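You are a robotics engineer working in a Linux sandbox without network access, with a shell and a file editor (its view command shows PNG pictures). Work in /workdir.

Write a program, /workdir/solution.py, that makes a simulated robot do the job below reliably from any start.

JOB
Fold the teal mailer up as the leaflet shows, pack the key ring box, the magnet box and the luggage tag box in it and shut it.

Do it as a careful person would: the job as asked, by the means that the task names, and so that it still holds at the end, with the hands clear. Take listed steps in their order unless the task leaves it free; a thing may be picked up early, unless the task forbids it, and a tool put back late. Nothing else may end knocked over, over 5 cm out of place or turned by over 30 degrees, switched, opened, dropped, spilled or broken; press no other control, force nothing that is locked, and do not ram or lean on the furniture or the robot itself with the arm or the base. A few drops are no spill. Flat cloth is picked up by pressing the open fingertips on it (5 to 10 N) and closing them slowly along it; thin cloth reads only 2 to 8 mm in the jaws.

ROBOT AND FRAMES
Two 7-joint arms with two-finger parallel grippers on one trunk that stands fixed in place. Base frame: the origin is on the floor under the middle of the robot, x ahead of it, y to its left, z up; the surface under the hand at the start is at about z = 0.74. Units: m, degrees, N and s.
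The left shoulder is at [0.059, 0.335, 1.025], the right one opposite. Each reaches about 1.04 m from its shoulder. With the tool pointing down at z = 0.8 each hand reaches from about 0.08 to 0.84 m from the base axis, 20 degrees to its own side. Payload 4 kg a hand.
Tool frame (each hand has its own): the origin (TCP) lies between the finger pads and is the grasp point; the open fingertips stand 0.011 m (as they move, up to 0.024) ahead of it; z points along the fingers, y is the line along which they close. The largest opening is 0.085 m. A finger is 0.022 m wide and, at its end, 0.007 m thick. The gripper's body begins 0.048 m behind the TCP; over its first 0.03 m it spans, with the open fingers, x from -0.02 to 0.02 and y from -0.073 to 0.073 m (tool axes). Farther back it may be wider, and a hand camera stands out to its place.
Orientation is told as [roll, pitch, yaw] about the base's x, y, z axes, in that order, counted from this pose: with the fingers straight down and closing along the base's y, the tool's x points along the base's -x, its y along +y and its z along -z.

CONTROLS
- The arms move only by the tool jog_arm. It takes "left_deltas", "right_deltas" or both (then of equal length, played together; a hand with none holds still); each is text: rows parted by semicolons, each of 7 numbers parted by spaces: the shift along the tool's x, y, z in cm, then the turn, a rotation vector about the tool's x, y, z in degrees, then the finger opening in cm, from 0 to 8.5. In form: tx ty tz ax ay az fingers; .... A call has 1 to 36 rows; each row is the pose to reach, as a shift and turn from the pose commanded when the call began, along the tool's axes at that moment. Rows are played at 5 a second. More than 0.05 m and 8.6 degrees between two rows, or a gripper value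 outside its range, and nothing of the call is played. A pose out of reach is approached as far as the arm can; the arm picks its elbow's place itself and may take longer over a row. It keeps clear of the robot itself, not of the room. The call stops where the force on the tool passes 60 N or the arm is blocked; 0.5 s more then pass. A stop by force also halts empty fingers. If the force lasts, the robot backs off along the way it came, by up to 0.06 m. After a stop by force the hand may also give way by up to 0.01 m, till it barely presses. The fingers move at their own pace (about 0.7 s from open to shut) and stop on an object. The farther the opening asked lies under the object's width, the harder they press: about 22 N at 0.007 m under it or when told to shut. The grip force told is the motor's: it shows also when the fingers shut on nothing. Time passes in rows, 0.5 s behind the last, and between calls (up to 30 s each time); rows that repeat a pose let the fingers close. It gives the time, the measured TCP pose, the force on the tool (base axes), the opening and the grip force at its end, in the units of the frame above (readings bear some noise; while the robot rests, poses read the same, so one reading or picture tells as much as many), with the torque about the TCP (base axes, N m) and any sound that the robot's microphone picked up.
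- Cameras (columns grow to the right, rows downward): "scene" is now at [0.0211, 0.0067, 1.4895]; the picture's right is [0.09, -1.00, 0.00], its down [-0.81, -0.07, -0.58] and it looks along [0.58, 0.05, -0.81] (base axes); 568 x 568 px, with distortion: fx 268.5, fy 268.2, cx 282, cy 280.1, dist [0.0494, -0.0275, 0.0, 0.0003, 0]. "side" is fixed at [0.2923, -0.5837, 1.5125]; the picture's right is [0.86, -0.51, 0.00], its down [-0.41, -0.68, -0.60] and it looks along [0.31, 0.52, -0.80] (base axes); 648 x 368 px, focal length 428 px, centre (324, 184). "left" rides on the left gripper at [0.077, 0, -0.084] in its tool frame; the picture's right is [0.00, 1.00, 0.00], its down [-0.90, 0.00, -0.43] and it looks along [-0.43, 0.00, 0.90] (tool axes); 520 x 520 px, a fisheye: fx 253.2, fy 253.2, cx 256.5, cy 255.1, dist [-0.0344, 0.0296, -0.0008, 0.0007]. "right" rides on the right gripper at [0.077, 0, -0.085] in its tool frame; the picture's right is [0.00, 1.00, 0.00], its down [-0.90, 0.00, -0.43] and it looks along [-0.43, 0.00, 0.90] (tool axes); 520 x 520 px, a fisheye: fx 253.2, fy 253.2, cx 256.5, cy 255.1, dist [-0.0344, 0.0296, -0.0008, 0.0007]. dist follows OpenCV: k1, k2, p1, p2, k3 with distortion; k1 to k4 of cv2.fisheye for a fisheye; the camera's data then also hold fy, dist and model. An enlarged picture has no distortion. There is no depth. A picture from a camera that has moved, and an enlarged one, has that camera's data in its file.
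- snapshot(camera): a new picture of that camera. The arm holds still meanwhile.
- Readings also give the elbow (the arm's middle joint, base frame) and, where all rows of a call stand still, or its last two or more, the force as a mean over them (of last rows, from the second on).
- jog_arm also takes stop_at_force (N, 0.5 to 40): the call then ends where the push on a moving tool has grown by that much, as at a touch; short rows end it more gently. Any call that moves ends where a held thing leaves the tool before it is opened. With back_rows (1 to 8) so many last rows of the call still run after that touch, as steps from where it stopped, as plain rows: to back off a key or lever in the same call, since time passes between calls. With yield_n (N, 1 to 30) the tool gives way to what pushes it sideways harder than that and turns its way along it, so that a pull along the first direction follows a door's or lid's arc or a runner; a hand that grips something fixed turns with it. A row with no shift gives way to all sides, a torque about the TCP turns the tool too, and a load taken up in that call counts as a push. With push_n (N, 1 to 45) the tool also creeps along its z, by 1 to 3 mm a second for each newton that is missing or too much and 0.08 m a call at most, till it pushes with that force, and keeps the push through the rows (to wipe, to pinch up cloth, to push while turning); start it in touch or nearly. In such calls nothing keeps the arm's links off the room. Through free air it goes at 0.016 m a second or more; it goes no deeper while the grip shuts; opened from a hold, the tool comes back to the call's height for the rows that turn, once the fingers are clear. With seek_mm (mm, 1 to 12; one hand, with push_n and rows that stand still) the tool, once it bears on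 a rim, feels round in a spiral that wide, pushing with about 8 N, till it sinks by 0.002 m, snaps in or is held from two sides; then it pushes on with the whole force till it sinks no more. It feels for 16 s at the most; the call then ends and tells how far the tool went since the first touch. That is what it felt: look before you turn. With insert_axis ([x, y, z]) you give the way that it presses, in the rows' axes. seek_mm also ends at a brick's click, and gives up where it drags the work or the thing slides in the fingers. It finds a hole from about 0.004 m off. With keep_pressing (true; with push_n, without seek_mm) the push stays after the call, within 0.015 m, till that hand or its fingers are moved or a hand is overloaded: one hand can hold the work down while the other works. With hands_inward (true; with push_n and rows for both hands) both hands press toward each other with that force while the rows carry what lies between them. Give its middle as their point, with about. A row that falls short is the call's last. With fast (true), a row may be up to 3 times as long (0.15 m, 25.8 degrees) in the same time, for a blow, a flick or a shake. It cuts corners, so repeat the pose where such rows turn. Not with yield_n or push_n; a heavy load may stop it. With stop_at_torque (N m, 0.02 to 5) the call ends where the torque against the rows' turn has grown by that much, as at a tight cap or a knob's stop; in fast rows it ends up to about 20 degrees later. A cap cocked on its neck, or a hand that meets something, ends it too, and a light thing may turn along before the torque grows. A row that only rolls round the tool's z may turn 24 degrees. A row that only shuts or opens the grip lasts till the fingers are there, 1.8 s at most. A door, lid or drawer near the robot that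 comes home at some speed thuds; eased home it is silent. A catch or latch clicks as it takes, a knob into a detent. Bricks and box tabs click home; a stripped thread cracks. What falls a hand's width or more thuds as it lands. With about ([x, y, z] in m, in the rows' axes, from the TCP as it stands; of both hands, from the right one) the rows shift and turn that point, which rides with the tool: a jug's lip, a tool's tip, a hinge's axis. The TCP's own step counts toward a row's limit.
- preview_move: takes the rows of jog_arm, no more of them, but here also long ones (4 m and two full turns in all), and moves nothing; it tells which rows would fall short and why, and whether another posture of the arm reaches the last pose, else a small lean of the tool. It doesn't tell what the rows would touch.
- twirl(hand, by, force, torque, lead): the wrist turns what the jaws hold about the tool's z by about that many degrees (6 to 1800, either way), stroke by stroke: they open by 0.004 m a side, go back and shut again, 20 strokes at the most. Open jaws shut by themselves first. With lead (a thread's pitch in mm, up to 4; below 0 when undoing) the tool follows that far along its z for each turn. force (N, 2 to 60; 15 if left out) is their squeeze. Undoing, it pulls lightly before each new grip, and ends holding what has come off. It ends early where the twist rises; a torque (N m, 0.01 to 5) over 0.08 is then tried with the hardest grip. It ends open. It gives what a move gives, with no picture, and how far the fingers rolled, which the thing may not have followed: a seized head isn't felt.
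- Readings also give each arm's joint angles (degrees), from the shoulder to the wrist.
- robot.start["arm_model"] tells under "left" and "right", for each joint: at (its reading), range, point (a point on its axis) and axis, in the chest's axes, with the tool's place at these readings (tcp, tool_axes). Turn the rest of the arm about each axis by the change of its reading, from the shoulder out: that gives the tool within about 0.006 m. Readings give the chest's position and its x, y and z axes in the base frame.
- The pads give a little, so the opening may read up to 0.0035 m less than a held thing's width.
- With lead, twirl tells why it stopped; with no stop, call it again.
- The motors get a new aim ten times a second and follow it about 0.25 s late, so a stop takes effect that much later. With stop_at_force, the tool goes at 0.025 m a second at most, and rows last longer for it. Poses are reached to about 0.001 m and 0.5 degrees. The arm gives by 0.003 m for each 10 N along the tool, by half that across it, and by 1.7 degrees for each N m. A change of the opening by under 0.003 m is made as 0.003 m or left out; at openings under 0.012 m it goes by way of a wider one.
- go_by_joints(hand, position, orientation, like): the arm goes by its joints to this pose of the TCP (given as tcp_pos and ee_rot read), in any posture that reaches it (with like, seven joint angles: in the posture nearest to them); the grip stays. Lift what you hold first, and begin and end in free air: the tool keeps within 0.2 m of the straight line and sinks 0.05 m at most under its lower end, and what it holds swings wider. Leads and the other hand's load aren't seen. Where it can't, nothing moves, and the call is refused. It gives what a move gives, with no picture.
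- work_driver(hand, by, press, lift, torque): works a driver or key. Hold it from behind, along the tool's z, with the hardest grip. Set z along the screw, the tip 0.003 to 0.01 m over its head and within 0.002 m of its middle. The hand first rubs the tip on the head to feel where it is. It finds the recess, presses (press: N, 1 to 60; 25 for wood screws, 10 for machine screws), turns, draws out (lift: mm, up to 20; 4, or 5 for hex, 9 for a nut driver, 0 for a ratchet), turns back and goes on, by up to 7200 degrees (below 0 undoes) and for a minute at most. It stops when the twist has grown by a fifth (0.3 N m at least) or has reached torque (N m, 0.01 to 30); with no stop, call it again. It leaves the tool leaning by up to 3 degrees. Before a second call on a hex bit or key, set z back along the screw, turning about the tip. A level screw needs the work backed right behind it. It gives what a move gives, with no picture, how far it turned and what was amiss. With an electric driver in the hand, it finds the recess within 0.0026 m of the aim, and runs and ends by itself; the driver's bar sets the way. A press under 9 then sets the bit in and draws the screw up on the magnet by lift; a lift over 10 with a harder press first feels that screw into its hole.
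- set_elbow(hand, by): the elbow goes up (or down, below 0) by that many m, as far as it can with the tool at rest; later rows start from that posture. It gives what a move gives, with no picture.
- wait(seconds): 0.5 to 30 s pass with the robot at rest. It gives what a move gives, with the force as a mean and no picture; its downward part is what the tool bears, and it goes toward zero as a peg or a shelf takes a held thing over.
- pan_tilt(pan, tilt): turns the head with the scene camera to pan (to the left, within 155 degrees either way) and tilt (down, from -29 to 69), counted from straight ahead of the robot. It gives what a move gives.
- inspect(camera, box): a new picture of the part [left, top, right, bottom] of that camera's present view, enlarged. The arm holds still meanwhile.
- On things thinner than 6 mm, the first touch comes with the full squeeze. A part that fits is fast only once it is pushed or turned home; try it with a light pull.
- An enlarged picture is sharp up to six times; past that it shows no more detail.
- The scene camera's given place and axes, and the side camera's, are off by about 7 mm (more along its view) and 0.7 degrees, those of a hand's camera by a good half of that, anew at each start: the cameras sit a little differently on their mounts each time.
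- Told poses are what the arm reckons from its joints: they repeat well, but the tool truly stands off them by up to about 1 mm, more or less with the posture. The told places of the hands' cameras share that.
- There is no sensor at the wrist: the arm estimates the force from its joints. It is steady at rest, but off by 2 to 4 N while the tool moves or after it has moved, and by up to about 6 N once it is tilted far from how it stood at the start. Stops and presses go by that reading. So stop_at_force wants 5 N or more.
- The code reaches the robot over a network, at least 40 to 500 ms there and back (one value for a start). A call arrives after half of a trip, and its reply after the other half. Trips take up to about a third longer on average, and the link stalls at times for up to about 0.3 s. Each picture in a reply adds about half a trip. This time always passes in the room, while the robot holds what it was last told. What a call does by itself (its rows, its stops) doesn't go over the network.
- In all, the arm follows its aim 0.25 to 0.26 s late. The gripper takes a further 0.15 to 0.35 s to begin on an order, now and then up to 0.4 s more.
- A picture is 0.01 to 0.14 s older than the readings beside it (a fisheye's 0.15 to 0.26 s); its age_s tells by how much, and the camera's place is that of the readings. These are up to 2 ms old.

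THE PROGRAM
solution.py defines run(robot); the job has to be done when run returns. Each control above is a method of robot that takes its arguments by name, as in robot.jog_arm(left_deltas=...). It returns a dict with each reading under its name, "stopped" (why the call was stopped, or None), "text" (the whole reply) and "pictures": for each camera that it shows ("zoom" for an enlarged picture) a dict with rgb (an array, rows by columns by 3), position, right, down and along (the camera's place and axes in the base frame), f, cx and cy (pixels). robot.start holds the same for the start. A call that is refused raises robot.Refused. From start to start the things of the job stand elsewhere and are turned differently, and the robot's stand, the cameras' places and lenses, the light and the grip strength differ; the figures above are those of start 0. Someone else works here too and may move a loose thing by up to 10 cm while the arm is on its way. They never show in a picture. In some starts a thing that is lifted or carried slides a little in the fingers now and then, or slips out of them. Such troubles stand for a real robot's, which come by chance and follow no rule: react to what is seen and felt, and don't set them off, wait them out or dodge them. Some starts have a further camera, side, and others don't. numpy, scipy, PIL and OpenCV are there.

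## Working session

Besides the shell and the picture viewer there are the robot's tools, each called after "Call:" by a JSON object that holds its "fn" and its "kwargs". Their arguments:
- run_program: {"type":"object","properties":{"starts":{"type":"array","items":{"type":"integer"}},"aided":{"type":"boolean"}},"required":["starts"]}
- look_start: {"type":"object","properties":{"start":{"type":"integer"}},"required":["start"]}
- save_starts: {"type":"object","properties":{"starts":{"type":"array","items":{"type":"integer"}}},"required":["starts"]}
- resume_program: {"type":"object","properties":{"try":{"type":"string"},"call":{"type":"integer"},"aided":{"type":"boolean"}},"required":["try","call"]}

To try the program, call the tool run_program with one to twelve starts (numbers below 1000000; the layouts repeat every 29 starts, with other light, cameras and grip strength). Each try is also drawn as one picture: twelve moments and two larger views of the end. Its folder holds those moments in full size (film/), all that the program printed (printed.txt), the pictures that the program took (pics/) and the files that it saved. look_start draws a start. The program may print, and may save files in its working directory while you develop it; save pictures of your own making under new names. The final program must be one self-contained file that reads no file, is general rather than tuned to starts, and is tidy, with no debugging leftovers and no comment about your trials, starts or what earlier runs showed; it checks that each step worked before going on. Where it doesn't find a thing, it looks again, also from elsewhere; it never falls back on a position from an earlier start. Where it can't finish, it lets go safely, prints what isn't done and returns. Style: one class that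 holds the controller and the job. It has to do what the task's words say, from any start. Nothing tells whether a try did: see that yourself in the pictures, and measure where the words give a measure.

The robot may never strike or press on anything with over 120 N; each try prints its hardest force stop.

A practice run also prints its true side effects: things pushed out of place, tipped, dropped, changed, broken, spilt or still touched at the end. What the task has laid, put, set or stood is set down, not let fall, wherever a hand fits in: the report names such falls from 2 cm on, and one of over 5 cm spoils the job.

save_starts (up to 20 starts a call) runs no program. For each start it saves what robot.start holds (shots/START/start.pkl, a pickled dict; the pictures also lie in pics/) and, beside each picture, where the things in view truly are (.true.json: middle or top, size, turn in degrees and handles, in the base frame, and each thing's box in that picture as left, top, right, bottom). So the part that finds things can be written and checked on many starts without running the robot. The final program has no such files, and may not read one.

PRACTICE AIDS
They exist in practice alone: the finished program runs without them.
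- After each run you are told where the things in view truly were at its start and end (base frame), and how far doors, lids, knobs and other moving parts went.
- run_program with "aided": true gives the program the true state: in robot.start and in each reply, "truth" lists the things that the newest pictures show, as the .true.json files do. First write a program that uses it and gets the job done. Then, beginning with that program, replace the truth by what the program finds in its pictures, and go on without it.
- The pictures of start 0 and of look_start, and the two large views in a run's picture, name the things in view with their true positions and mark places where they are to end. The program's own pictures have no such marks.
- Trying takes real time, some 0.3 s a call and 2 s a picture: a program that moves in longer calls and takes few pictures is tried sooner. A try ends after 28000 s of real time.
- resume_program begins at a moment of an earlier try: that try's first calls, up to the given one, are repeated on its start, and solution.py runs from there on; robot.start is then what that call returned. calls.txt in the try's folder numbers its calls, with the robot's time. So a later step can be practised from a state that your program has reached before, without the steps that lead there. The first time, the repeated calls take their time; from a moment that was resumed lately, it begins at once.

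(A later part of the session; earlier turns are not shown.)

```bash
cd /workdir; wc -l src/*; cat src/1_head.py src/4_move.py
```

```text
  122 src/1_head.py
  265 src/2_see.py
  103 src/3_boxes.py
  203 src/4_move.py
  239 src/5_prepare.py
  281 src/6_fold.py
  251 src/7_finish.py
 1464 total
"""Folds the teal mailer as its leaflet shows, packs the three gift boxes and shuts it.

Lengths are in mm and angles in degrees. The mailer's frame has its origin on the table under the
middle of the mailer's floor, X to the right, Y toward the lid and Z up. A pose is a tuple of the
TCP's place, the tool's axes (both in the base frame) and the opening of the jaws.
"""
import re
from collections import namedtuple
from contextlib import suppress

import cv2
import numpy as np
from scipy.optimize import least_squares
from scipy.spatial.transform import Rotation

TABLE = 740.0
HANDS = ('left', 'right')
OTHER = {'left': 'right', 'right': 'left'}
SIDE = {'left': -1, 'right': 1}
FINGERS_DOWN = np.diag([-1.0, 1.0, -1.0])
UP = np.array([0.0, 0.0, 1.0])
SQUARE = -90.0  # the mailer's yaw when its front faces the robot
STATION_Y = -50.0  # where across the table the mailer is folded
HOME_JOINTS = [-25, 2, -25, 100, 0, 80, 90]
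FLIPPED_JOINTS = [17, 31, 18, 135, 52, -40, 45]  # the wrist bent the other way, which keeps the elbow in
PACKING_LEANS = (10, 16)
BOX_HEIGHT = 16.0
BOXES = {'key ring box': (50.0, 80.0), 'magnet box': (55.0, 80.0), 'luggage tag box': (52.0, 84.0)}

# Each box's top: the card's colour, the bands of its picture (upper edge, colour) and the white spots in it.
LABELS = {
    'key ring box': ((110, 107, 106), [(35, (100, 76, 74)), (23, (40, 34, 38)), (5, (40, 40, 48))],
                     [(1, 2, 11), (2, 17, 4.5), (2, 24, 2.5)]),
    'magnet box': ((114, 78, 44), [(35, (130, 98, 66)), (14, (88, 54, 72)), (2, (48, 38, 56))], [(4.5, 21.5, 5.5)]),
    'luggage tag box': ((38, 65, 44), [(36.5, (62, 90, 110)), (15, (55, 80, 48)), (0, (24, 46, 28))],
                        [(5, 21.5, 5.5)]),
}
LEAST_MATCH = {'key ring box': 0.68, 'magnet box': 0.8, 'luggage tag box': 0.82}

# The flat blank: each panel's parent, a point on its crease, the crease's axis and its outline.
MIDDLE_PANELS = {
    'floor': (None, (0, 51.5), (-1, 0), [(-98.2, -51.5), (98.2, -51.5), (98.2, 51.5), (-98.2, 51.5)]),
    'front wall': ('floor', (0, -51.5), (-1, 0), [(-95, -51.5), (-95, -114.7), (-11, -114.7), (-8, -107), (0, -103.7),
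                                                  (8, -107), (11, -114.7), (95, -114.7), (95, -51.5)]),
    'back wall': ('floor', (0, 51.5), (1, 0), [(-95, 51.5), (95, 51.5), (95, 114.5), (-95, 114.5)]),
    'lid': ('back wall', (0, 114.5), (1, 0), [(-87, 114.5), (87, 114.5), (87, 214.3), (-87, 214.3)]),
    'flap': ('lid', (0, 214.3), (1, 0), [(-82, 214.3), (82, 214.3), (82, 251), (76, 264.5), (63, 270.3), (-63, 270.3),
                                         (-76, 264.5), (-82, 251)]),
}
RIGHT_PANELS = {
    'front ear': ('front wall', (95, 0), (0, -1), [(95, -112.5), (118, -110.5), (141.5, -97), (141.5, -57.5),
                                                   (138, -54), (95, -54)]),
    'back ear': ('back wall', (95, 0), (0, -1), [(95, 54), (138, 54), (141.5, 57.5), (141.5, 97), (118, 110.5),
                                                 (95, 112.5)]),
    'wing': ('lid', (87, 0), (0, -1), [(87, 117.5), (100, 120.5), (114, 129), (127, 141.5), (140, 158), (140, 188),
                                       (87, 207.5)]),
    'outer wall': ('floor', (98.2, 0), (0, -1), [(98.2, -52.5), (161.3, -52.5), (161.3, 52.5), (98.2, 52.5)]),
    'wall top': ('outer wall', (161.3, 0), (0, -1), [(161.3, -48.5), (168.1, -48.5), (168.1, 48.5), (161.3, 48.5)]),
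    'inner wall': ('wall top', (168.1, 0), (0, -1), [(168.1, -48.3), (228, -45.3), (228, -11), (231, -9), (231, 9),
                                                     (228, 11), (228, 45.3), (168.1, 48.3)]),
}

# How the right hand stands while it pushes a panel round: the panel's angle, the camera's bearing, the lean to X and Y.
EAR_POSTURES = {
    'back': [(0, 190, 52, 0), (45, 195, 54, -10), (90, 225, 46, -20), (130, 255, 30, -26), (170, 270, 20, -28)],
    'front': [(0, 170, 35, 0), (90, 190, 22, 0), (130, 230, 22, 3), (170, 262, 20, 3)],
}
WING_POSTURES = [(0, 270, 22, 0), (60, 270, 20, -8), (110, 270, 14, -12), (170, 270, 8, -16)]

# A box in the jaws: the bearing of the hand's camera, the hand's lean and the fingertips' height on the box.
Grip = namedtuple('Grip', 'name hand camera lean height')


def sin(angle):
    return np.sin(np.radians(angle))


def cos(angle):
    return np.cos(np.radians(angle))


def wrap(angle, period=360):
    return (angle + period / 2) % period - period / 2


def unit(vectors):
    return vectors / (np.linalg.norm(vectors, axis=-1, keepdims=True) + 1e-12)


def turn(x=0.0, y=0.0, z=0.0):
    """The matrix of a rotation vector."""
    return cv2.Rodrigues(np.radians([x, y, z]))[0]


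def rotation_vector(matrix):
    return np.degrees(Rotation.from_matrix(matrix).as_rotvec())


class MailerJob:
    """The controller, the eyes and the steps of the job."""

    class Trouble(Exception):
        """A step did not work."""

    def __init__(self, robot):
        self.robot = robot
        self.reading = robot.start
        self.aim = {hand: self.measured(hand) for hand in HANDS}
        self.mounts = {camera: np.zeros(6) for camera in ('scene',) + HANDS}
        self.whites = {}
        self.overview = None
        self.prints = []
        self.left_edge = 580.0
        self.place = np.array([450.0, 0.0, SQUARE])
        self.boxes = {}
        self.handled = set()
        self.packed = []
        self.loose = []
        self.carrying = None
        self.clicked = False
        self.pressing = dict.fromkeys(HANDS, False)
        self.build_model()

    # ------------------------------------------------------------------ moving the arms

    def measured(self, hand):
        axes = Rotation.from_euler('xyz', self.reading[hand + '_ee_rot'], degrees=True).as_matrix() @ FINGERS_DOWN
        return 1000 * np.array(self.reading[hand + '_tcp_pos']), axes, min(1000 * self.reading[hand + '_opening'], 85)

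    def resync(self, hand):
        """Counts the next rows from where the hand is; the jaws keep their order."""
        self.aim[hand] = (*self.measured(hand)[:2], self.aim[hand][2])

    def call(self, control, **arguments):
        try:
            self.reading = getattr(self.robot, control)(**arguments)
        except self.robot.Refused as refusal:
            raise self.Trouble(f'{control} was refused: {refusal}')
        self.clicked |= 'click' in str(self.reading.get('heard'))
        return self.reading

    def deltas(self, hand, rows):
        """Poses as the text that jog_arm takes."""
        place, axes, _ = self.aim[hand]
        return ';'.join(' '.join(f'{value:.3f}' for value in (
            *((to - place) @ axes / 10), *rotation_vector(axes.T @ turned), np.clip(opening / 10, 0, 8.5)))
            for to, turned, opening in rows)

    def tuck_elbow(self):
        """Raises the left elbow when it comes near the room's wall."""
        if 1000 * self.reading['left_elbow'][1] > self.left_edge - 160:
            with suppress(self.Trouble):
                self.call('set_elbow', hand='left', by=0.2)

    def play(self, hand, rows, **options):
        """Plays poses as rows of jog_arm and tells whether a touch that was asked for ended them."""
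        by_wall = hand == 'left' and not options and not self.pressing[hand]
        count = 8 if by_wall else 36
        while rows:
            if by_wall:
                self.tuck_elbow()
            batch, rows = rows[:count], rows[count:]
            stopped = self.call('jog_arm', **{hand + '_deltas': self.deltas(hand, batch)}, **options)['stopped']
            self.aim[hand] = batch[-1]
            if stopped or 'push_n' in options:
                self.resync(hand)
                self.pressing[hand] = not stopped
            if stopped and 'held thing' in stopped:
                if self.carrying:
                    name, self.carrying = self.carrying.name, None
                    raise self.Trouble(f'the {name} slipped out of the jaws')
                rest = batch[int(re.search(r'row (\d+)', stopped).group(1)) - 1:]
                rows = self.between(self.aim[hand], rest[0]) + rest[1:] + rows
            elif stopped and 'stop_at_force' in options:
                return True
            elif stopped:
                raise self.Trouble(stopped)
            else:
                place, axes, _ = self.measured(hand)
                give = 5 + 0.8 * np.linalg.norm(self.reading[hand + '_wrist_force']) + 20 * self.pressing[hand]
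                if (np.linalg.norm(place - self.aim[hand][0]) > give
                        or np.linalg.norm(rotation_vector(axes.T @ self.aim[hand][1])) > 6):
                    self.resync(hand)
                    raise self.Trouble(f'the {hand} hand fell short')
        return False

    @staticmethod
    def between(start, end, step=40):
        """Rows on the straight way from one pose to another."""
        swing = rotation_vector(start[1].T @ end[1])
        count = int(max(np.linalg.norm(end[0] - start[0]) / step, np.linalg.norm(swing) / 8) + 0.999) or 1
        return [(start[0] + (end[0] - start[0]) * k / count, start[1] @ turn(*swing * k / count), end[2])
                for k in range(1, count + 1)]

    def move(self, hand, *poses, step=40, **options):
        rows = []
        for start, end in zip((self.aim[hand],) + poses, poses):
            rows += self.between(start, end, step)
        return self.play(hand, rows, **options)

    def touch(self, hand, pose, force=8):
        """Creeps toward the pose until the hand meets something."""
        if not self.move(hand, pose, step=2, stop_at_force=force):
            raise self.Trouble(f'the {hand} hand met nothing where it should')

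    def press(self, hand, force, poses=None, way=-UP, step=40):
        """Pushes along a way, on the spot or through poses, and keeps the push afterwards."""
        self.move(hand, *(poses or [self.aim[hand]] * 5), step=step, push_n=force, keep_pressing=True,
                  insert_axis=[float(v) for v in way @ self.aim[hand][1]])

    def jaws(self, hand, opening, rows=5):
        self.move(hand, *[(*self.aim[hand][:2], opening)] * rows)

    def clamp(self, hand, pose):
        """Shuts the jaws on a panel."""
        self.move(hand, *[pose] * 6)
        if not 1.5 < self.measured(hand)[2] < 5:
            raise self.Trouble(f'the {hand} hand did not get the card between its fingers')

    def rise(self, hand, height):
        place, axes, opening = self.aim[hand]
        self.move(hand, (place + height * UP, axes, opening))
        if self.pressing[hand]:
            self.resync(hand)
            self.pressing[hand] = False

    def home_pose(self, hand):
        return np.array([350.0, -340.0 * SIDE[hand], 1080.0]), self.upright(90 * SIDE[hand]), self.aim[hand][2]

    def flipped_pose(self, hand):
        """The pose beside the mailer through which a hand begins and ends its work with the wrist flipped."""
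        return self.pose(hand, (220, 70, 100), 195, (27, -35))

    def swing(self, hand, pose, joints):
        """Takes the hand through free air to a pose, in the posture nearest to these joint angles."""
        angles = Rotation.from_matrix(pose[1] @ FINGERS_DOWN).as_euler('xyz', degrees=True)
        stopped = self.call('go_by_joints', hand=hand, position=[float(v) for v in pose[0] / 1000],
                            orientation=[float(v) for v in angles], like=joints)['stopped']
        self.pressing[hand] = False
        if stopped:
            self.resync(hand)
            raise self.Trouble(stopped)
        self.aim[hand] = (*pose[:2], self.aim[hand][2])

    def at_home(self, hand):
        return np.linalg.norm(self.aim[hand][0] - self.home_pose(hand)[0]) < 5

    def go_home(self, *hands):
        """Takes these hands up and aside, out of the head camera's view."""
        for hand in hands:
            if self.at_home(hand):
                continue
            climb = TABLE + 260 - self.aim[hand][0][2]
            try:
                if climb > 0 or self.pressing[hand]:
                    self.rise(hand, max(climb, 20))
            except self.Trouble:
                if self.measured(hand)[0][2] < TABLE + 150:
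                    raise
            self.swing(hand, self.home_pose(hand), HOME_JOINTS)

    def let_go(self):
        """Backs both hands out of whatever they are doing; a box goes back to where it was taken."""
        if self.carrying:
            hand, box = self.carrying.hand, self.boxes[self.carrying.name]
            place, axes, opening = self.aim[hand]
            if np.linalg.norm(place[:2] - box[:2]) > 60:
                self.move(hand, (np.r_[place[:2], TABLE + 100], axes, opening), self.carried(box, 80, 90 * SIDE[hand]))
            self.set_down(box, 90 * SIDE[hand])
        for hand in sorted(HANDS, key=self.pressing.get):
            if self.at_home(hand):
                continue
            place, axes, opening = self.measured(hand)
            with suppress(self.Trouble):
                if self.reading[hand + '_finger_force'] > 5 and opening > 2:
                    self.jaws(hand, opening + 12)
                if place[2] < TABLE + 260:
                    self.move(hand, (place - 70 * axes[:, 2], axes, self.aim[hand][2]))
            with suppress(self.Trouble):
                self.go_home(hand)
        self.go_home(*HANDS)

    # ------------------------------------------------------------------ poses

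    @staticmethod
    def upright(camera):
        """The tool's axes with the fingers down and the hand's camera toward this bearing."""
        return turn(z=camera - 180) @ FINGERS_DOWN

    @staticmethod
    def tips(opening, offset=(0, 0, 0)):
        """A point of the tool, given by its offset from the middle between the fingertips."""
        return np.add(offset, [0, 0, np.sqrt(57.5 ** 2 - (opening / 2 - 5.7) ** 2) - 33])

    def tips_at(self, xyz, axes, opening=0, offset=(0, 0, 0)):
        """The pose that has the fingertips at a point; point and axes are in the mailer's frame."""
        axes = self.axes @ axes
        return self.point(*xyz) - axes @ self.tips(opening, offset), axes, opening

    def tips_now(self, hand, offset=(0, 0, 0)):
        place, axes, opening = self.measured(hand)
        return self.local(place + axes @ self.tips(opening, offset))

    def pose(self, hand, xyz, camera, lean=(0, 0), opening=0, offset=(0, 0, 0)):
        """A pose as the right hand takes it, leaning toward X and Y; it is mirrored for the left hand."""
        sign = SIDE[hand]
        axes = turn(-lean[1], sign * lean[0]) @ self.upright(90 + sign * (camera - 90))
        return self.tips_at(np.multiply(xyz, (sign, 1, 1)), axes, opening, np.multiply(offset, (1, sign, 1)))

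    @staticmethod
    def blend(keys, count):
        """Evenly spaced values along a list of key values."""
        keys = np.array(keys, float)
        return np.transpose([np.interp(np.linspace(0, len(keys) - 1, count), range(len(keys)), k) for k in keys.T])

    def against(self, hand, spot, normal, table, angle, lowest=None):
        """The pose in which the shut fingers just touch a panel's face; the table gives camera and lean by angle."""
        camera, *lean = (np.interp(angle, np.array(table)[:, 0], column) for column in np.array(table).T[1:])
        corners = np.array([(x, y, 0) for x in (-11, 11) for y in (-6.3, 6.3)]
                           + [(x, y, -8) for x in (-8, 8) for y in (-13, 13)])
        corners = corners @ (turn(-lean[1], lean[0]) @ self.upright(camera)).T
        spot = spot + (1.5 - np.min(corners @ normal)) * normal
        if lowest is not None:
            spot[2] = lowest - corners[:, 2].min()
        return self.pose(hand, spot, camera, lean)
```

```bash
cd /workdir; cat src/6_fold.py
```

```text
    # ------------------------------------------------------------------ folding

    @staticmethod
    def on_arc(length, angle, lean, up):
        """Where a finger meets a rising panel: at its edge, that far up the finger, or with the tip on its face."""
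        if angle + lean > 90:
            length, up = length - up, 0
        return dict(y=-length * cos(angle) - 1.5 * sin(angle), z=1.5 + length * sin(angle) - 1.5 * cos(angle),
                    lean=lean, up=up)

    def pusher(self, origin, heading, opening=0, face=1, sign=1):
        """Poses for pushing with the fingers' narrow side, in a crease's frame whose y runs across the crease."""
        frame = turn(z=heading)

        def pose(y, z, lean=0, up=0, roll=0, yaw=0, finger=0):
            beside = sign * finger * (opening / 2 + 3)
            axes = frame @ turn(z=sign * yaw) @ turn(x=lean) @ turn(y=sign * roll) @ self.upright(90 * face)
            return self.tips_at(np.array([*origin, 0]) + frame @ [beside, y, z], axes, opening,
                                (11 * face, beside * face, -up))
        return pose

    def raise_flat(self, hand, origin, heading, length, angle, lean_at, push, climb):
        """Lifts a flat panel's edge by friction, pressing on it with each finger in turn, and swings it up."""
        sign, frame, opening = SIDE[hand], turn(z=heading), 40
        pose, roll = self.pusher(origin, heading, opening, sign=sign), np.degrees(np.arcsin(climb / (opening + 12)))
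        inward = self.axes @ frame[:, 1]

        def felt(finger, up=0):
            return (self.tips_now(hand, (11, sign * finger * (opening / 2 + 3), -up)) - [*origin, 0]) @ frame

        self.move(hand, pose(-length - 10, 80, yaw=-4, finger=-1), pose(-length - 7, 6, yaw=-4, finger=-1))
        self.move(hand, pose(-length - 7, -4, yaw=-4, finger=-1), step=2, stop_at_force=5)
        low = max(felt(0)[2], -1.5)
        self.move(hand, pose(-length - 1, low, yaw=-4, finger=-1), step=2)
        self.press(hand, push, [self.aim[hand]] * 6, inward)
        y = felt(-1)[1]
        self.press(hand, push, [pose(y, low + climb * t, roll=roll * t, yaw=-4, finger=-1)
                                for t in np.linspace(0, 1, 7)[1:]], inward)
        y = felt(-1)[1]
        self.press(hand, push, [pose(y, low + climb, roll=roll, yaw=yaw, finger=-1) for yaw in (-2, 0, 2, 4)], inward)
        first = np.degrees((climb - 2) / length)
        gap = felt(1, climb - 2)[1] + length * cos(first) + 1.5 * sin(first)
        if abs(gap) > 6:
            raise self.Trouble('the finger lost the edge')
        pose = self.pusher(origin + gap * frame[:2, 1], heading, opening, sign=sign)
        rows = [pose(**self.on_arc(length, first + 20 * t, lean_at(first + 20 * t) * t, climb - 2 + (14 - climb) * t),
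                     roll=roll * (1 - t), yaw=4 * (1 - t), finger=1) for t in np.linspace(0, 1, 11)[1:]]
        rows += [pose(**self.on_arc(length, a, lean_at(a), 12))
                 for a in np.linspace(first + 20, angle, int((angle - first - 20) / 4) + 2)[1:]]
        self.move(hand, *rows)
        return rows

    def check_fold(self, crease, least):
        if abs(self.folds[crease]) < least:
            raise self.Trouble(f'the {crease} stands at only {self.folds[crease]:.0f} degrees')

    def crease_back(self):
        """Breaks the back crease by lifting the floor against the held back wall."""
        self.look({'back wall': (-60, 60)})
        if abs(self.folds['back wall']) < 12:
            self.hold('left', lambda z: self.pose('left', (20, 83, z), 90, (30, 0)), 30, hover=70)
            self.move('right', self.pose('right', (200, -60, 140), 90, opening=40))
            rows = self.raise_flat('right', (0, 51.5), 0, 166.2, 68, lambda a: np.clip((a - 10) / 3, 0, 15), 6, 12)
            self.move('right', *rows[:-15:-1], self.pose('right', (0, -150, 60), 90, opening=40))
            self.go_home('right')
            self.rise('left', 50)
            self.move('left', self.pose('left', (20, 20, 100), 90, (30, 0)))
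            self.folds['back wall'] = -25
            self.look({'back wall': (-60, 60)})
            self.check_fold('back wall', 12)

    def crease_front(self):
        self.look({'front wall': (0, 75)})
        if self.folds['front wall'] < 24:
            self.hold('left', lambda z: self.pose('left', (15, 0, z), 90, (30, 0)), 35, hover=70)
            self.move('right', self.pose('right', (200, -60, 140), 90, opening=40))
            self.raise_flat('right', (0, -51.5), 0, 63.2, 80, lambda a: 8, 8, 9)
            self.move('right', self.pose('right', (0, -135, 50), 90, opening=40))
            self.go_home('right')
            self.folds['front wall'] = 40
            self.look({'front wall': (0, 75)})
            self.check_fold('front wall', 24)
        self.go_home('left')

    def overfold(self, crease, sweep, first, most, least, wanted, ears=()):
        """Folds a crease well past square until it springs back no farther than to the least angle."""
        angle = first
        for seconds in (6, 12, 25):
            sweep(angle, seconds)
            self.folds.update({crease: wanted, **dict.fromkeys(ears, -21.0)})
            self.look({crease: (30, 125), **dict.fromkeys(ears, (-45, 10))})
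            if self.folds[crease] >= least:
                return
            angle = min(angle + (wanted - self.folds[crease]) / 0.8, most)
        self.check_fold(crease, least - 10)

    def hold_side_panel(self):
        if not self.pressing['left']:
            self.move('left', self.pose('left', (200, 0, 200), 100, opening=64))
        self.hold('left', lambda z: self.pose('left', (172, 0, z), 0, (24, 0), 64), 38)

    def sweep_back_wall(self, angle, seconds):
        pose, start = self.pusher((-30, 51.5), 180), max(self.folds['back wall'] - 12, 8)

        def behind(length, a, up=0, lean=None):
            return pose(**self.on_arc(length, a, np.clip(0.36 * a - 13, -8, 25) if lean is None else lean, up), roll=-30)

        entry = behind(226, start, 15)
        raised = [behind(218.8, a, 15) for a in np.linspace(start, 122, int((122 - start) / 4) + 2)]
        lowered = [behind(190, 122), behind(55, 122)]
        over = [behind(55, a, lean=25 - 0.4 * (a - 122)) for a in np.linspace(122, angle, 10)]
        self.move('right', self.pose('right', (200, 130, 270), 240), (entry[0] + 70 * UP, *entry[1:]), entry, *raised)
        self.move('right', *lowered, step=15)
        self.move('right', *over, step=4)
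        self.call('wait', seconds=seconds + 4)
        leave = behind(226, 66, 15)
        self.move('right', *over[::-2], *lowered[::-1], *[behind(218.8, a, 15) for a in range(120, 66, -6)], leave,
                  (leave[0] + 50 * UP, *leave[1:]), step=20)
        self.go_home('right')

    def sweep_front_wall(self, angle, seconds):
        pose, start = self.pusher((-35, -51.5), 0, face=-1), min(self.folds['front wall'], 60) - 16
        entry = pose(**self.on_arc(70, start, 6, 10))
        rows = [pose(**self.on_arc(63.2, a, 6, 10)) for a in np.linspace(start, angle, int((angle - start) / 4))]
        outside = self.pose('right', (-35, -130, 90), 270)
        self.move('right', self.pose('right', (150, -100, 200), 240), outside, entry)
        self.move('right', *rows, step=5)
        self.call('wait', seconds=seconds + 4)
        self.move('right', *rows[:8:-2], outside, step=20)
        self.go_home('right')

    def stand_wall(self, crease, sweep):
        self.hold_side_panel()
        self.look({crease: (9, 110)})
        if self.folds[crease] < 80:
            self.overfold(crease, sweep, 158, 164, 80, 88, [f'{hand} {crease.split()[0]} ear' for hand in HANDS])

    def move_tray(self, leeway=30):
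        """Slides the mailer by its front wall to where the hands have room all round it, unless it is near there."""
        station = np.array([min(self.far - 190, 490), STATION_Y, SQUARE])

        def astride(z, opening):
            return self.pose('right', (25, -51.5, z), 180, opening=opening)

        for _ in range(4):
            self.go_home(*HANDS)
            self.look()
            if np.linalg.norm((self.place - station) * [1, 1, 3]) < leeway:
                return
            self.move('right', self.pose('right', (150, -70, 200), 180, opening=45), astride(110, 45))
            if self.look() > 8:
                continue
            self.move('right', astride(40, 45))
            self.clamp('right', astride(40, 0))
            self.place = station.copy()
            self.move('right', astride(40, 0), step=8)
            self.move('right', *[astride(40, 30)] * 4, astride(120, 30), self.pose('right', (150, -70, 200), 180, opening=30))
        raise self.Trouble('the mailer does not follow the hand')

    def hold_floor(self, hand):
        if not self.pressing[hand]:
            self.move_tray()
            self.move(hand, self.pose(hand, (150, -40, 170), 230, (13, 0)))
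        self.hold(hand, lambda z: self.pose(hand, (26, -8, z), 270, (10, -6)), 30)

    def leave_floor(self, hand):
        self.rise(hand, 110)
        self.move(hand, self.pose(hand, (190, -40, 170), 230, (13, 0)))
        self.go_home(hand)

    def fold_ear(self, hand, end):
        crease, sign = f'{hand} {end} ear', 1 if end == 'back' else -1

        def pose(angle):
            inside, outside = max(angle, 0), min(angle, 0)
            spot = np.array([95 + 31 * cos(inside) - 37 * (1 - cos(outside)),
                             sign * (51.5 - 31 * sin(inside) - 46.5 * sin(outside)), 0])
            return self.against(hand, spot, np.array([sin(inside), sign * cos(inside), 0]), EAR_POSTURES[end], angle, 7)

        def sweep(angle, seconds):
            rows = [pose(a) for a in np.linspace(-60, angle, 37)]
            place, axes, _ = rows[0]
            self.swing(hand, self.flipped_pose(hand), FLIPPED_JOINTS)
            self.move(hand, *[(place + self.axes @ [SIDE[hand] * x, 10 * sign, z], axes, 0)
                              for x, z in ((70, 110), (40, 30))], rows[0])
            self.move(hand, *rows, step=8)
            self.call('wait', seconds=seconds)
            self.move(hand, *rows[:19:-1], self.pose(hand, (170, 0, 40), 200, (40, 0)), step=12)
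            self.move(hand, self.flipped_pose(hand))
            self.swing(hand, self.home_pose(hand), HOME_JOINTS)

        self.hold_floor(OTHER[hand])
        self.look({crease: (-45, 110)})
        if self.folds[crease] < 84:
            self.overfold(crease, sweep, 156, 166, 84, 92)

    def crease_side(self, hand):
        crease = f'{hand} outer wall'
        self.hold_floor(OTHER[hand])
        self.look({crease: (0, 75)})
        if self.folds[crease] < 27:
            self.raise_flat(hand, (98.2 * SIDE[hand], 0), 90 * SIDE[hand], 129.8, 88, lambda a: 20, 6, 12)
            self.move(hand, self.pose(hand, (240, 0, 130), 180, (10, 0), 40))
            self.go_home(hand)
            self.folds[crease] = 45
            self.look({crease: (0, 75)})
            self.check_fold(crease, 27)

    def square_walls(self):
        """Pushes the front and back walls upright again, which lowers their ears under the side walls' tops."""
        def before(y, z):
            return self.pose('right', (70, y, z), 270, (25, -6), offset=(-11, 0, 0))

        def behind(y, z):
            return self.pose('right', (45 + 0.4 * (z - 205), y, z), 180, (20, 0))

        self.hold_floor('left')
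        for _ in range(2):
            for crease, pose, start, end, z in (('front wall', before, -85, -49.5, 52),
                                                ('back wall', behind, 88 + 219 * cos(self.folds['back wall']), 58, 205)):
                if self.folds[crease] < 82:
                    self.move('right', self.pose('right', (200, start, z + 90), 225, (15, 0)), pose(start, z + 50),
                              pose(start, z))
                    self.move('right', pose(end, z), step=5)
                    self.call('wait', seconds=3)
                    self.move('right', pose(start, z), pose(start, z + 50), step=15)
                    self.go_home('right')
                    self.folds[crease] = 86
                    self.look({crease: (66, 96)})

    def roll_side(self, hand):
        """Stands a side wall up, rolls its inner half over the ears and presses its tab home with the palm."""
        def pose(x, z, lean, opening=60, face=6.3, up=0, bow=0):
            return self.pose(hand, (x, -17 + 36 * bow, z), 270, (lean, -4 - 31 * bow), opening, (11, opening / 2 + face, -up))

        def standing(angle):
            length, up = (119.8, 0) if angle > 70 else (129.8, 10)
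            return pose(98.2 + length * cos(angle) + 1.5 * sin(angle), 1.5 + length * sin(angle), 20, face=9, up=up)

        def tipping(angle):
            return pose(98.2 + 54 * cos(angle) + 2 * sin(angle), 64.6 + 54 * sin(angle) - 2 * cos(angle),
                        20 - (angle - 90) / 18, bow=(angle - 90) / 90)

        def hanging(angle):
            x = 91.4 - 50 * cos(angle) - 1.5 * sin(angle)
            return pose(x, 64.6 - 50 * sin(angle) + 1.5 * cos(angle), max(0, 15 - angle / 2), 100.5 - x, 0, bow=1)

        def pinch():
            """Shuts the jaws on the double wall; lifting it and easing off lets the tab slide over the floor."""
            place, axes, _ = hanging(90)
            for _ in range(6):
                self.move(hand, *[(place, axes, 0)] * 3, *[(place + 6 * UP, axes, 0)] * 4)
                gap = self.measured(hand)[2]
                if gap < 10.5:
                    return
                self.move(hand, *[(place, axes, gap + 3)] * 4)

        self.hold_floor(OTHER[hand])
        self.look({f'{hand} outer wall': (20, 90)})
        self.swing(hand, self.flipped_pose(hand), FLIPPED_JOINTS)
        self.move(hand, pose(250, 130, 20), pose(235, 50, 20, up=10), *[standing(a) for a in range(22, 91, 4)])
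        self.move(hand, *[tipping(a) for a in range(90, 181, 6)], step=10)
        self.leave_floor(OTHER[hand])
        self.clicked = False
        self.move(hand, *[hanging(a) for a in range(0, 91, 6)], step=10)
        pinch()
        for force, opening in ((32, 0), (40, 10), (44, 0)):
            if not self.clicked:
                self.jaws(hand, opening)
                self.press(hand, force, [self.aim[hand]] * 8)
        self.jaws(hand, 30)
        self.rise(hand, 90)
        self.move(hand, self.pose(hand, (190, -40, 170), 230, opening=30))
        self.go_home(hand)
        if not self.clicked:
            raise self.Trouble(f'the {hand} tab did not click')
        locked = ['front wall', 'back wall'] * (hand == 'left') + [
            f'{hand} {part}' for part in ('outer wall', 'wall top', 'inner wall', 'front ear', 'back ear')]
        self.folds.update(dict.fromkeys(['front wall', 'back wall'] + locked, 90.0))
        self.loose = [crease for crease in self.loose if crease not in locked]
```

```bash
cd /workdir; cat src/7_finish.py
```

```text
    # ------------------------------------------------------------------ packing

    def find_inside(self, hand, name):
        """The place (x, y, yaw) in the mailer's frame at which the hand's camera sees a box inside, or None."""
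        aside = self.pose(hand, (170, -40, 170), 230, opening=85)
        self.move(hand, aside, self.pose(hand, (0, 10, 150), 270, (0, -10), 85))
        self.call('wait', seconds=0.5)
        view, place = self.snapshot(hand), self.place
        self.move(hand, aside)
        self.go_home(hand)
        self.fit([view], reaches=(10, 5, 2))
        seen = self.spot_box(view, name, place[0] + np.arange(-75.0, 75, 1.5), place[1] + np.arange(-140.0, 140, 1.5),
                             3 + BOX_HEIGHT * np.arange(1, len(self.packed) + 2), tilt=10)
        if seen is not None:
            seen = np.r_[self.local([*seen[:2], TABLE])[:2], wrap(seen[2] - self.place[2], 180)]
        self.place = place
        return seen if seen is not None and abs(seen[0]) < 85 else None

    def drag_box(self, hand, start, shift, lean):
        """Slides a box under the shut fingertips; its place and the shift are in the mailer's frame."""
        def pose(xy, z):
            return self.pose(hand, (SIDE[hand] * xy[0], xy[1], z), 270, (lean, -6))

        aside = self.pose(hand, (170, -40, 170), 230)
        self.move(hand, aside, pose(start, 120), pose(start, 66))
        self.touch(hand, pose(start, 6), 6)
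        self.press(hand, 7, [self.aim[hand]] * 4 + [pose(start + shift, self.tips_now(hand)[2])], step=4)
        self.rise(hand, 110)
        self.move(hand, aside)
        self.go_home(hand, OTHER[hand])

    def fetch(self, name):
        """Takes a box from the table; one that lies close beside the mailer is first drawn away from it."""
        self.find_box(name)
        x, y, _ = self.local([*self.boxes[name][:2], TABLE])
        if abs(x) < 110 and abs(y) < 120:
            raise self.Trouble(f'the {name} is out of reach at the mailer')
        if abs(x) < 185:
            self.drag_box('left' if x < 0 else 'right', np.array([x, y]), [225 * np.sign(x) - x, 0], 12)
            self.find_box(name)
        return self.pick(name, PACKING_LEANS)

    def put_in(self, grip):
        """Carries the box in the jaws into the mailer and sets it down on the floor or on the pile."""
        name, hand = grip[:2]
        box, width, level = self.boxes[name], BOXES[name][0], 3 + BOX_HEIGHT * len(self.packed)

        def over(x, y, height):
            return self.carried(self.point(SIDE[hand] * x, y, 0), height, self.place[2] + 270)

        self.move(hand, self.carried(box, 25, grip.camera), self.carried(box, 30, 110 * SIDE[hand]),
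                  over(210, -20, 30), step=30)
        self.check_grip()
        self.look()
        place, axes, _ = self.measured(hand)
        grasp = place + axes @ self.tips(width) + (BOX_HEIGHT - grip.height) * UP
        turned = turn(z=self.place[2] + box[2] - grip.camera - 90)
        top, _, match = self.fit_box(self.snapshot(hand), name, grasp, turned, (1, 5, 3, 4, 0.5, 1))
        slid = (top - grasp) @ self.axes[:, 1] * (match > 0.6)
        y = 4 - slid + np.clip(slid, -2, 2)
        self.move(hand, over(170, y, 80), over(0, y, 80), over(0, y, 70))
        self.check_grip()
        self.touch(hand, over(0, y, -5), 7)
        if self.tips_now(hand)[2] > level + grip.height + 8:
            raise self.Trouble(f'the {name} caught on something')
        self.jaws(hand, width + 14)
        self.carrying = None
        self.rise(hand, 125 - self.tips_now(hand)[2])

    def pack(self, name):
        """Puts a box into the mailer and sees that it lies in the middle, clear of the wings' and the flap's way."""
        self.move_tray()
        seen = self.find_inside('right', name) if name in self.handled else None
        if seen is None:
            grip = self.fetch(name)
            self.handled.add(name)
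            self.put_in(grip)
            seen = self.find_inside(grip.hand, name)
        width, length = BOXES[name]
        for slack in (0, 0, 0, 1):
            if seen is None:
                raise self.Trouble(f'the {name} is not seen in the mailer')
            x, y, yaw = seen
            front = y - (length * cos(yaw) + width * abs(sin(yaw))) / 2
            if abs(x) < 14 + 36 * slack and front > -45 - 2 * slack:
                self.packed.append(name)
                return
            if not slack:
                self.hold_wall()
                self.drag_box('right', np.array([np.clip(x, -48, 48), y]), [-x, 52 - length / 2 - y], -x / 4)
                self.look()
                seen = self.find_inside('right', name)
        raise self.Trouble(f'the {name} does not lie in the mailer as it should')

    # ------------------------------------------------------------------ shutting

    def hold_wall(self):
        def pose_at(z):
            return self.pose('left', (99.7 + 0.6 * max(z - 75, 0), 0, z), 180, (35, 0), 60, (3, 0, 0))

        if not self.pressing['left']:
            self.move('left', self.pose('left', (170, 0, 150), 180, (35, 0), 60))
        self.hold('left', pose_at, 25, top=62, hover=120)

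    def fold_wing(self, hand):
        other, crease = OTHER[hand], f'{hand} wing'

        def holding(z, opening):
            return self.pose(other, (40 + 0.21 * (z - 160), 55.5, z), 180, (12, 0), opening)

        def pose(angle):
            spot = np.array([87 + 34 * cos(angle), 54 - 34 * sin(angle), 116])
            return self.against(hand, spot, np.array([sin(angle), cos(angle), 0]), WING_POSTURES, angle)

        def sweep(angle, seconds):
            rows = [pose(a) for a in np.linspace(-24, angle, 31)]
            self.move(other, self.pose(other, (190, 20, 270), 200, (12, 0), 50), holding(255, 50), holding(160, 50))
            self.clamp(other, holding(160, 0))
            self.move(hand, (rows[0][0] + self.axes @ [90 * SIDE[hand], 0, 40], *rows[0][1:]), rows[0])
            self.move(hand, *rows, step=8)
            self.call('wait', seconds=seconds)
            self.move(hand, *rows[:14:-1], self.pose(hand, (220, -40, 150), 240, (20, 0)), step=12)
            self.go_home(hand)
            self.move(other, *[holding(160, 40)] * 3, holding(255, 40), self.pose(other, (190, 20, 270), 200, (12, 0), 40))
            self.go_home(other)

        self.move_tray()
        self.look({'lid': (-20, 20), crease: (-6, 110)})
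        if self.folds[crease] < 83:
            self.overfold(crease, sweep, 155, 165, 83, 88)

    def on_flap(self, lid, flap, opening=0, depth=20):
        """The right hand's pose that grips the flap from its free edge, at these angles of lid and flap."""
        spot = (20, 51.5 - 99.8 * sin(lid) - depth * sin(lid + flap), 64.6 + 99.8 * cos(lid) + depth * cos(lid + flap))
        return self.tips_at(spot, turn(x=lid + flap) @ self.upright(180), opening)

    def astride(self, lid, flap, lean=None):
        """The right hand's pose with one open finger on the flap's back and the other on the lid."""
        corner = np.array([51.5 - 99.8 * sin(lid), 64.6 + 99.8 * cos(lid)])
        along, off_flap = np.array([-sin(lid + flap), cos(lid + flap)]), np.array([cos(lid + flap), sin(lid + flap)])
        for lean in np.arange(-30, 80, 0.25) if lean is None else [lean]:
            across, up = np.array([cos(lean), sin(lean)]), np.array([-sin(lean), cos(lean)])
            thickness = -min(0, -6.3 * across @ off_flap, (7 * up - 13 * across) @ off_flap)
            tip = corner + 32 * along + (1.5 + thickness) * off_flap
            if (tip + 45 * across - corner) @ [cos(lid), sin(lid)] >= 1.5:
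                break
        return self.pose('right', (25, *tip), 180, (0, -lean), 45, (0, -22.5, 0))

    def on_lid(self, lid, back, lean=0):
        length = 99.8 - back
        spot = (25, 51.5 - length * sin(lid) + 1.5 * cos(lid), 64.6 + length * cos(lid) + 1.5 * sin(lid))
        return self.pose('right', spot, 180, (0, -lean), 45, (0, 22.5, 0))

    def fold_flap(self):
        """Grips the flap and folds it well past square, with the lid leaning back."""
        if self.folds['flap'] < 15:
            self.move_tray()
        self.hold_wall()
        self.look({'lid': (-30, 30), 'flap': (-6, 110)})
        start = (self.folds['lid'], self.folds['flap']) if self.folds['flap'] > 15 else (0, 0)
        self.move('right', self.pose('right', (190, 20, 280), 180, (10, 0), 45), self.on_flap(*start, 45, 80),
                  self.on_flap(*start, 45))
        self.clamp('right', self.on_flap(*start))
        self.move('right', *[self.on_flap(*key) for key in self.blend([start, (-25, 70), (-45, 135)], 29)])
        self.call('wait', seconds=6)
        self.move('right', *[self.on_flap(*key) for key in self.blend([(-45, 135), (-15, 80)], 15)])
        self.move('right', *[self.on_flap(-15, 80, 40)] * 4, self.on_flap(-15, 80, 40, 68),
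                  self.pose('right', (20, -5, 230), 180, (0, -45), 45), self.pose('right', (200, -20, 260), 180, (0, 0), 45))
        self.go_home('right')
        self.folds.update(lid=-16.0, flap=78.0)
        self.look({'lid': (-40, 20), 'flap': (30, 110)})
        self.check_fold('flap', 55)

    def shut_lid(self):
        self.hold_wall()
        self.move('right', self.pose('right', (200, 20, 260), 180, (0, 0), 45),
                  self.pose('right', (25, 50, 230), 180, (0, -20), 45))
        self.move('right', *[self.astride(*key) for key in self.blend([(-18, 50, 15), (-8, 85, 20), (15, 105, 15)], 13)],
                  self.astride(25, 111, 10))
        self.move('right', *[self.astride(*key) for key in self.blend([(35, 116), (55, 116), (68, 110)], 17)], step=12)
        self.move('right', self.on_lid(70, 35, 5), self.on_lid(74, 20), self.on_lid(80, 18), self.on_lid(85, 18), step=6)
        self.touch('right', self.on_lid(100, 18))
        self.press('right', 12, [self.aim['right']] * 8)
        self.go_home('right', 'left')
        self.folds.update(lid=90.0, flap=90.0)
        self.loose = []
        self.move('right', self.pose('right', (220, 0, 50), 180, (45, 0)))
        self.call('wait', seconds=3)
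        self.look()
        view = self.snapshot('right')
        self.go_home('right')
        self.fit([view], reaches=(4, 2))
        self.scan(view, 'lid', np.arange(93, 20, -3))
        self.scan(view, 'flap', np.arange(90, -10, -6))
        self.check_fold('lid', 83)
        self.check_fold('flap', 55)

    # ------------------------------------------------------------------ the job

    def insist(self, what, step, *arguments):
        """Runs a step, and again from free air if it does not work; tells whether it is done."""
        for attempt in range(4):
            try:
                if attempt:
                    self.let_go()
                step(*arguments)
                return True
            except self.Trouble as trouble:
                print(f'While trying to {what}: {trouble}.')
        return False

    def steps(self):
        yield 'survey the table', self.survey
        for name in BOXES:
            yield f'find the {name}', self.find_box, name
        for name in BOXES:
            yield f'set the {name} aside', self.park, name
        yield 'slide the blank into reach', self.slide_blank
        yield 'crease the back wall', self.crease_back
        yield 'crease the front wall', self.crease_front
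        yield 'stand the back wall up', self.stand_wall, 'back wall', self.sweep_back_wall
        yield 'stand the front wall up', self.stand_wall, 'front wall', self.sweep_front_wall
        yield 'move the mailer out', self.move_tray, 12
        for hand in ('right', 'left'):
            for end in ('back', 'front'):
                yield f'fold the {hand} {end} ear in', self.fold_ear, hand, end
        for hand in ('left', 'right'):
            yield f'raise the {hand} side wall', self.crease_side, hand
        yield 'square the walls', self.square_walls
        for hand in ('right', 'left'):
            yield f'roll the {hand} side wall in', self.roll_side, hand
        for name in BOXES:
            yield f'pack the {name}', self.pack, name
        for hand in ('right', 'left'):
            yield f'fold the {hand} wing in', self.fold_wing, hand
        yield 'fold the flap', self.fold_flap
        yield 'shut the lid', self.shut_lid

    def run(self):
        steps = list(self.steps())
        for index, step in enumerate(steps):
            if not self.insist(*step):
                self.insist('let go', self.let_go)
                print('Not done: ' + ', '.join(what for what, *_ in steps[index:]) + '.')
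                return
        print('The mailer is folded, packed and shut.')


def run(robot):
    MailerJob(robot).run()
```

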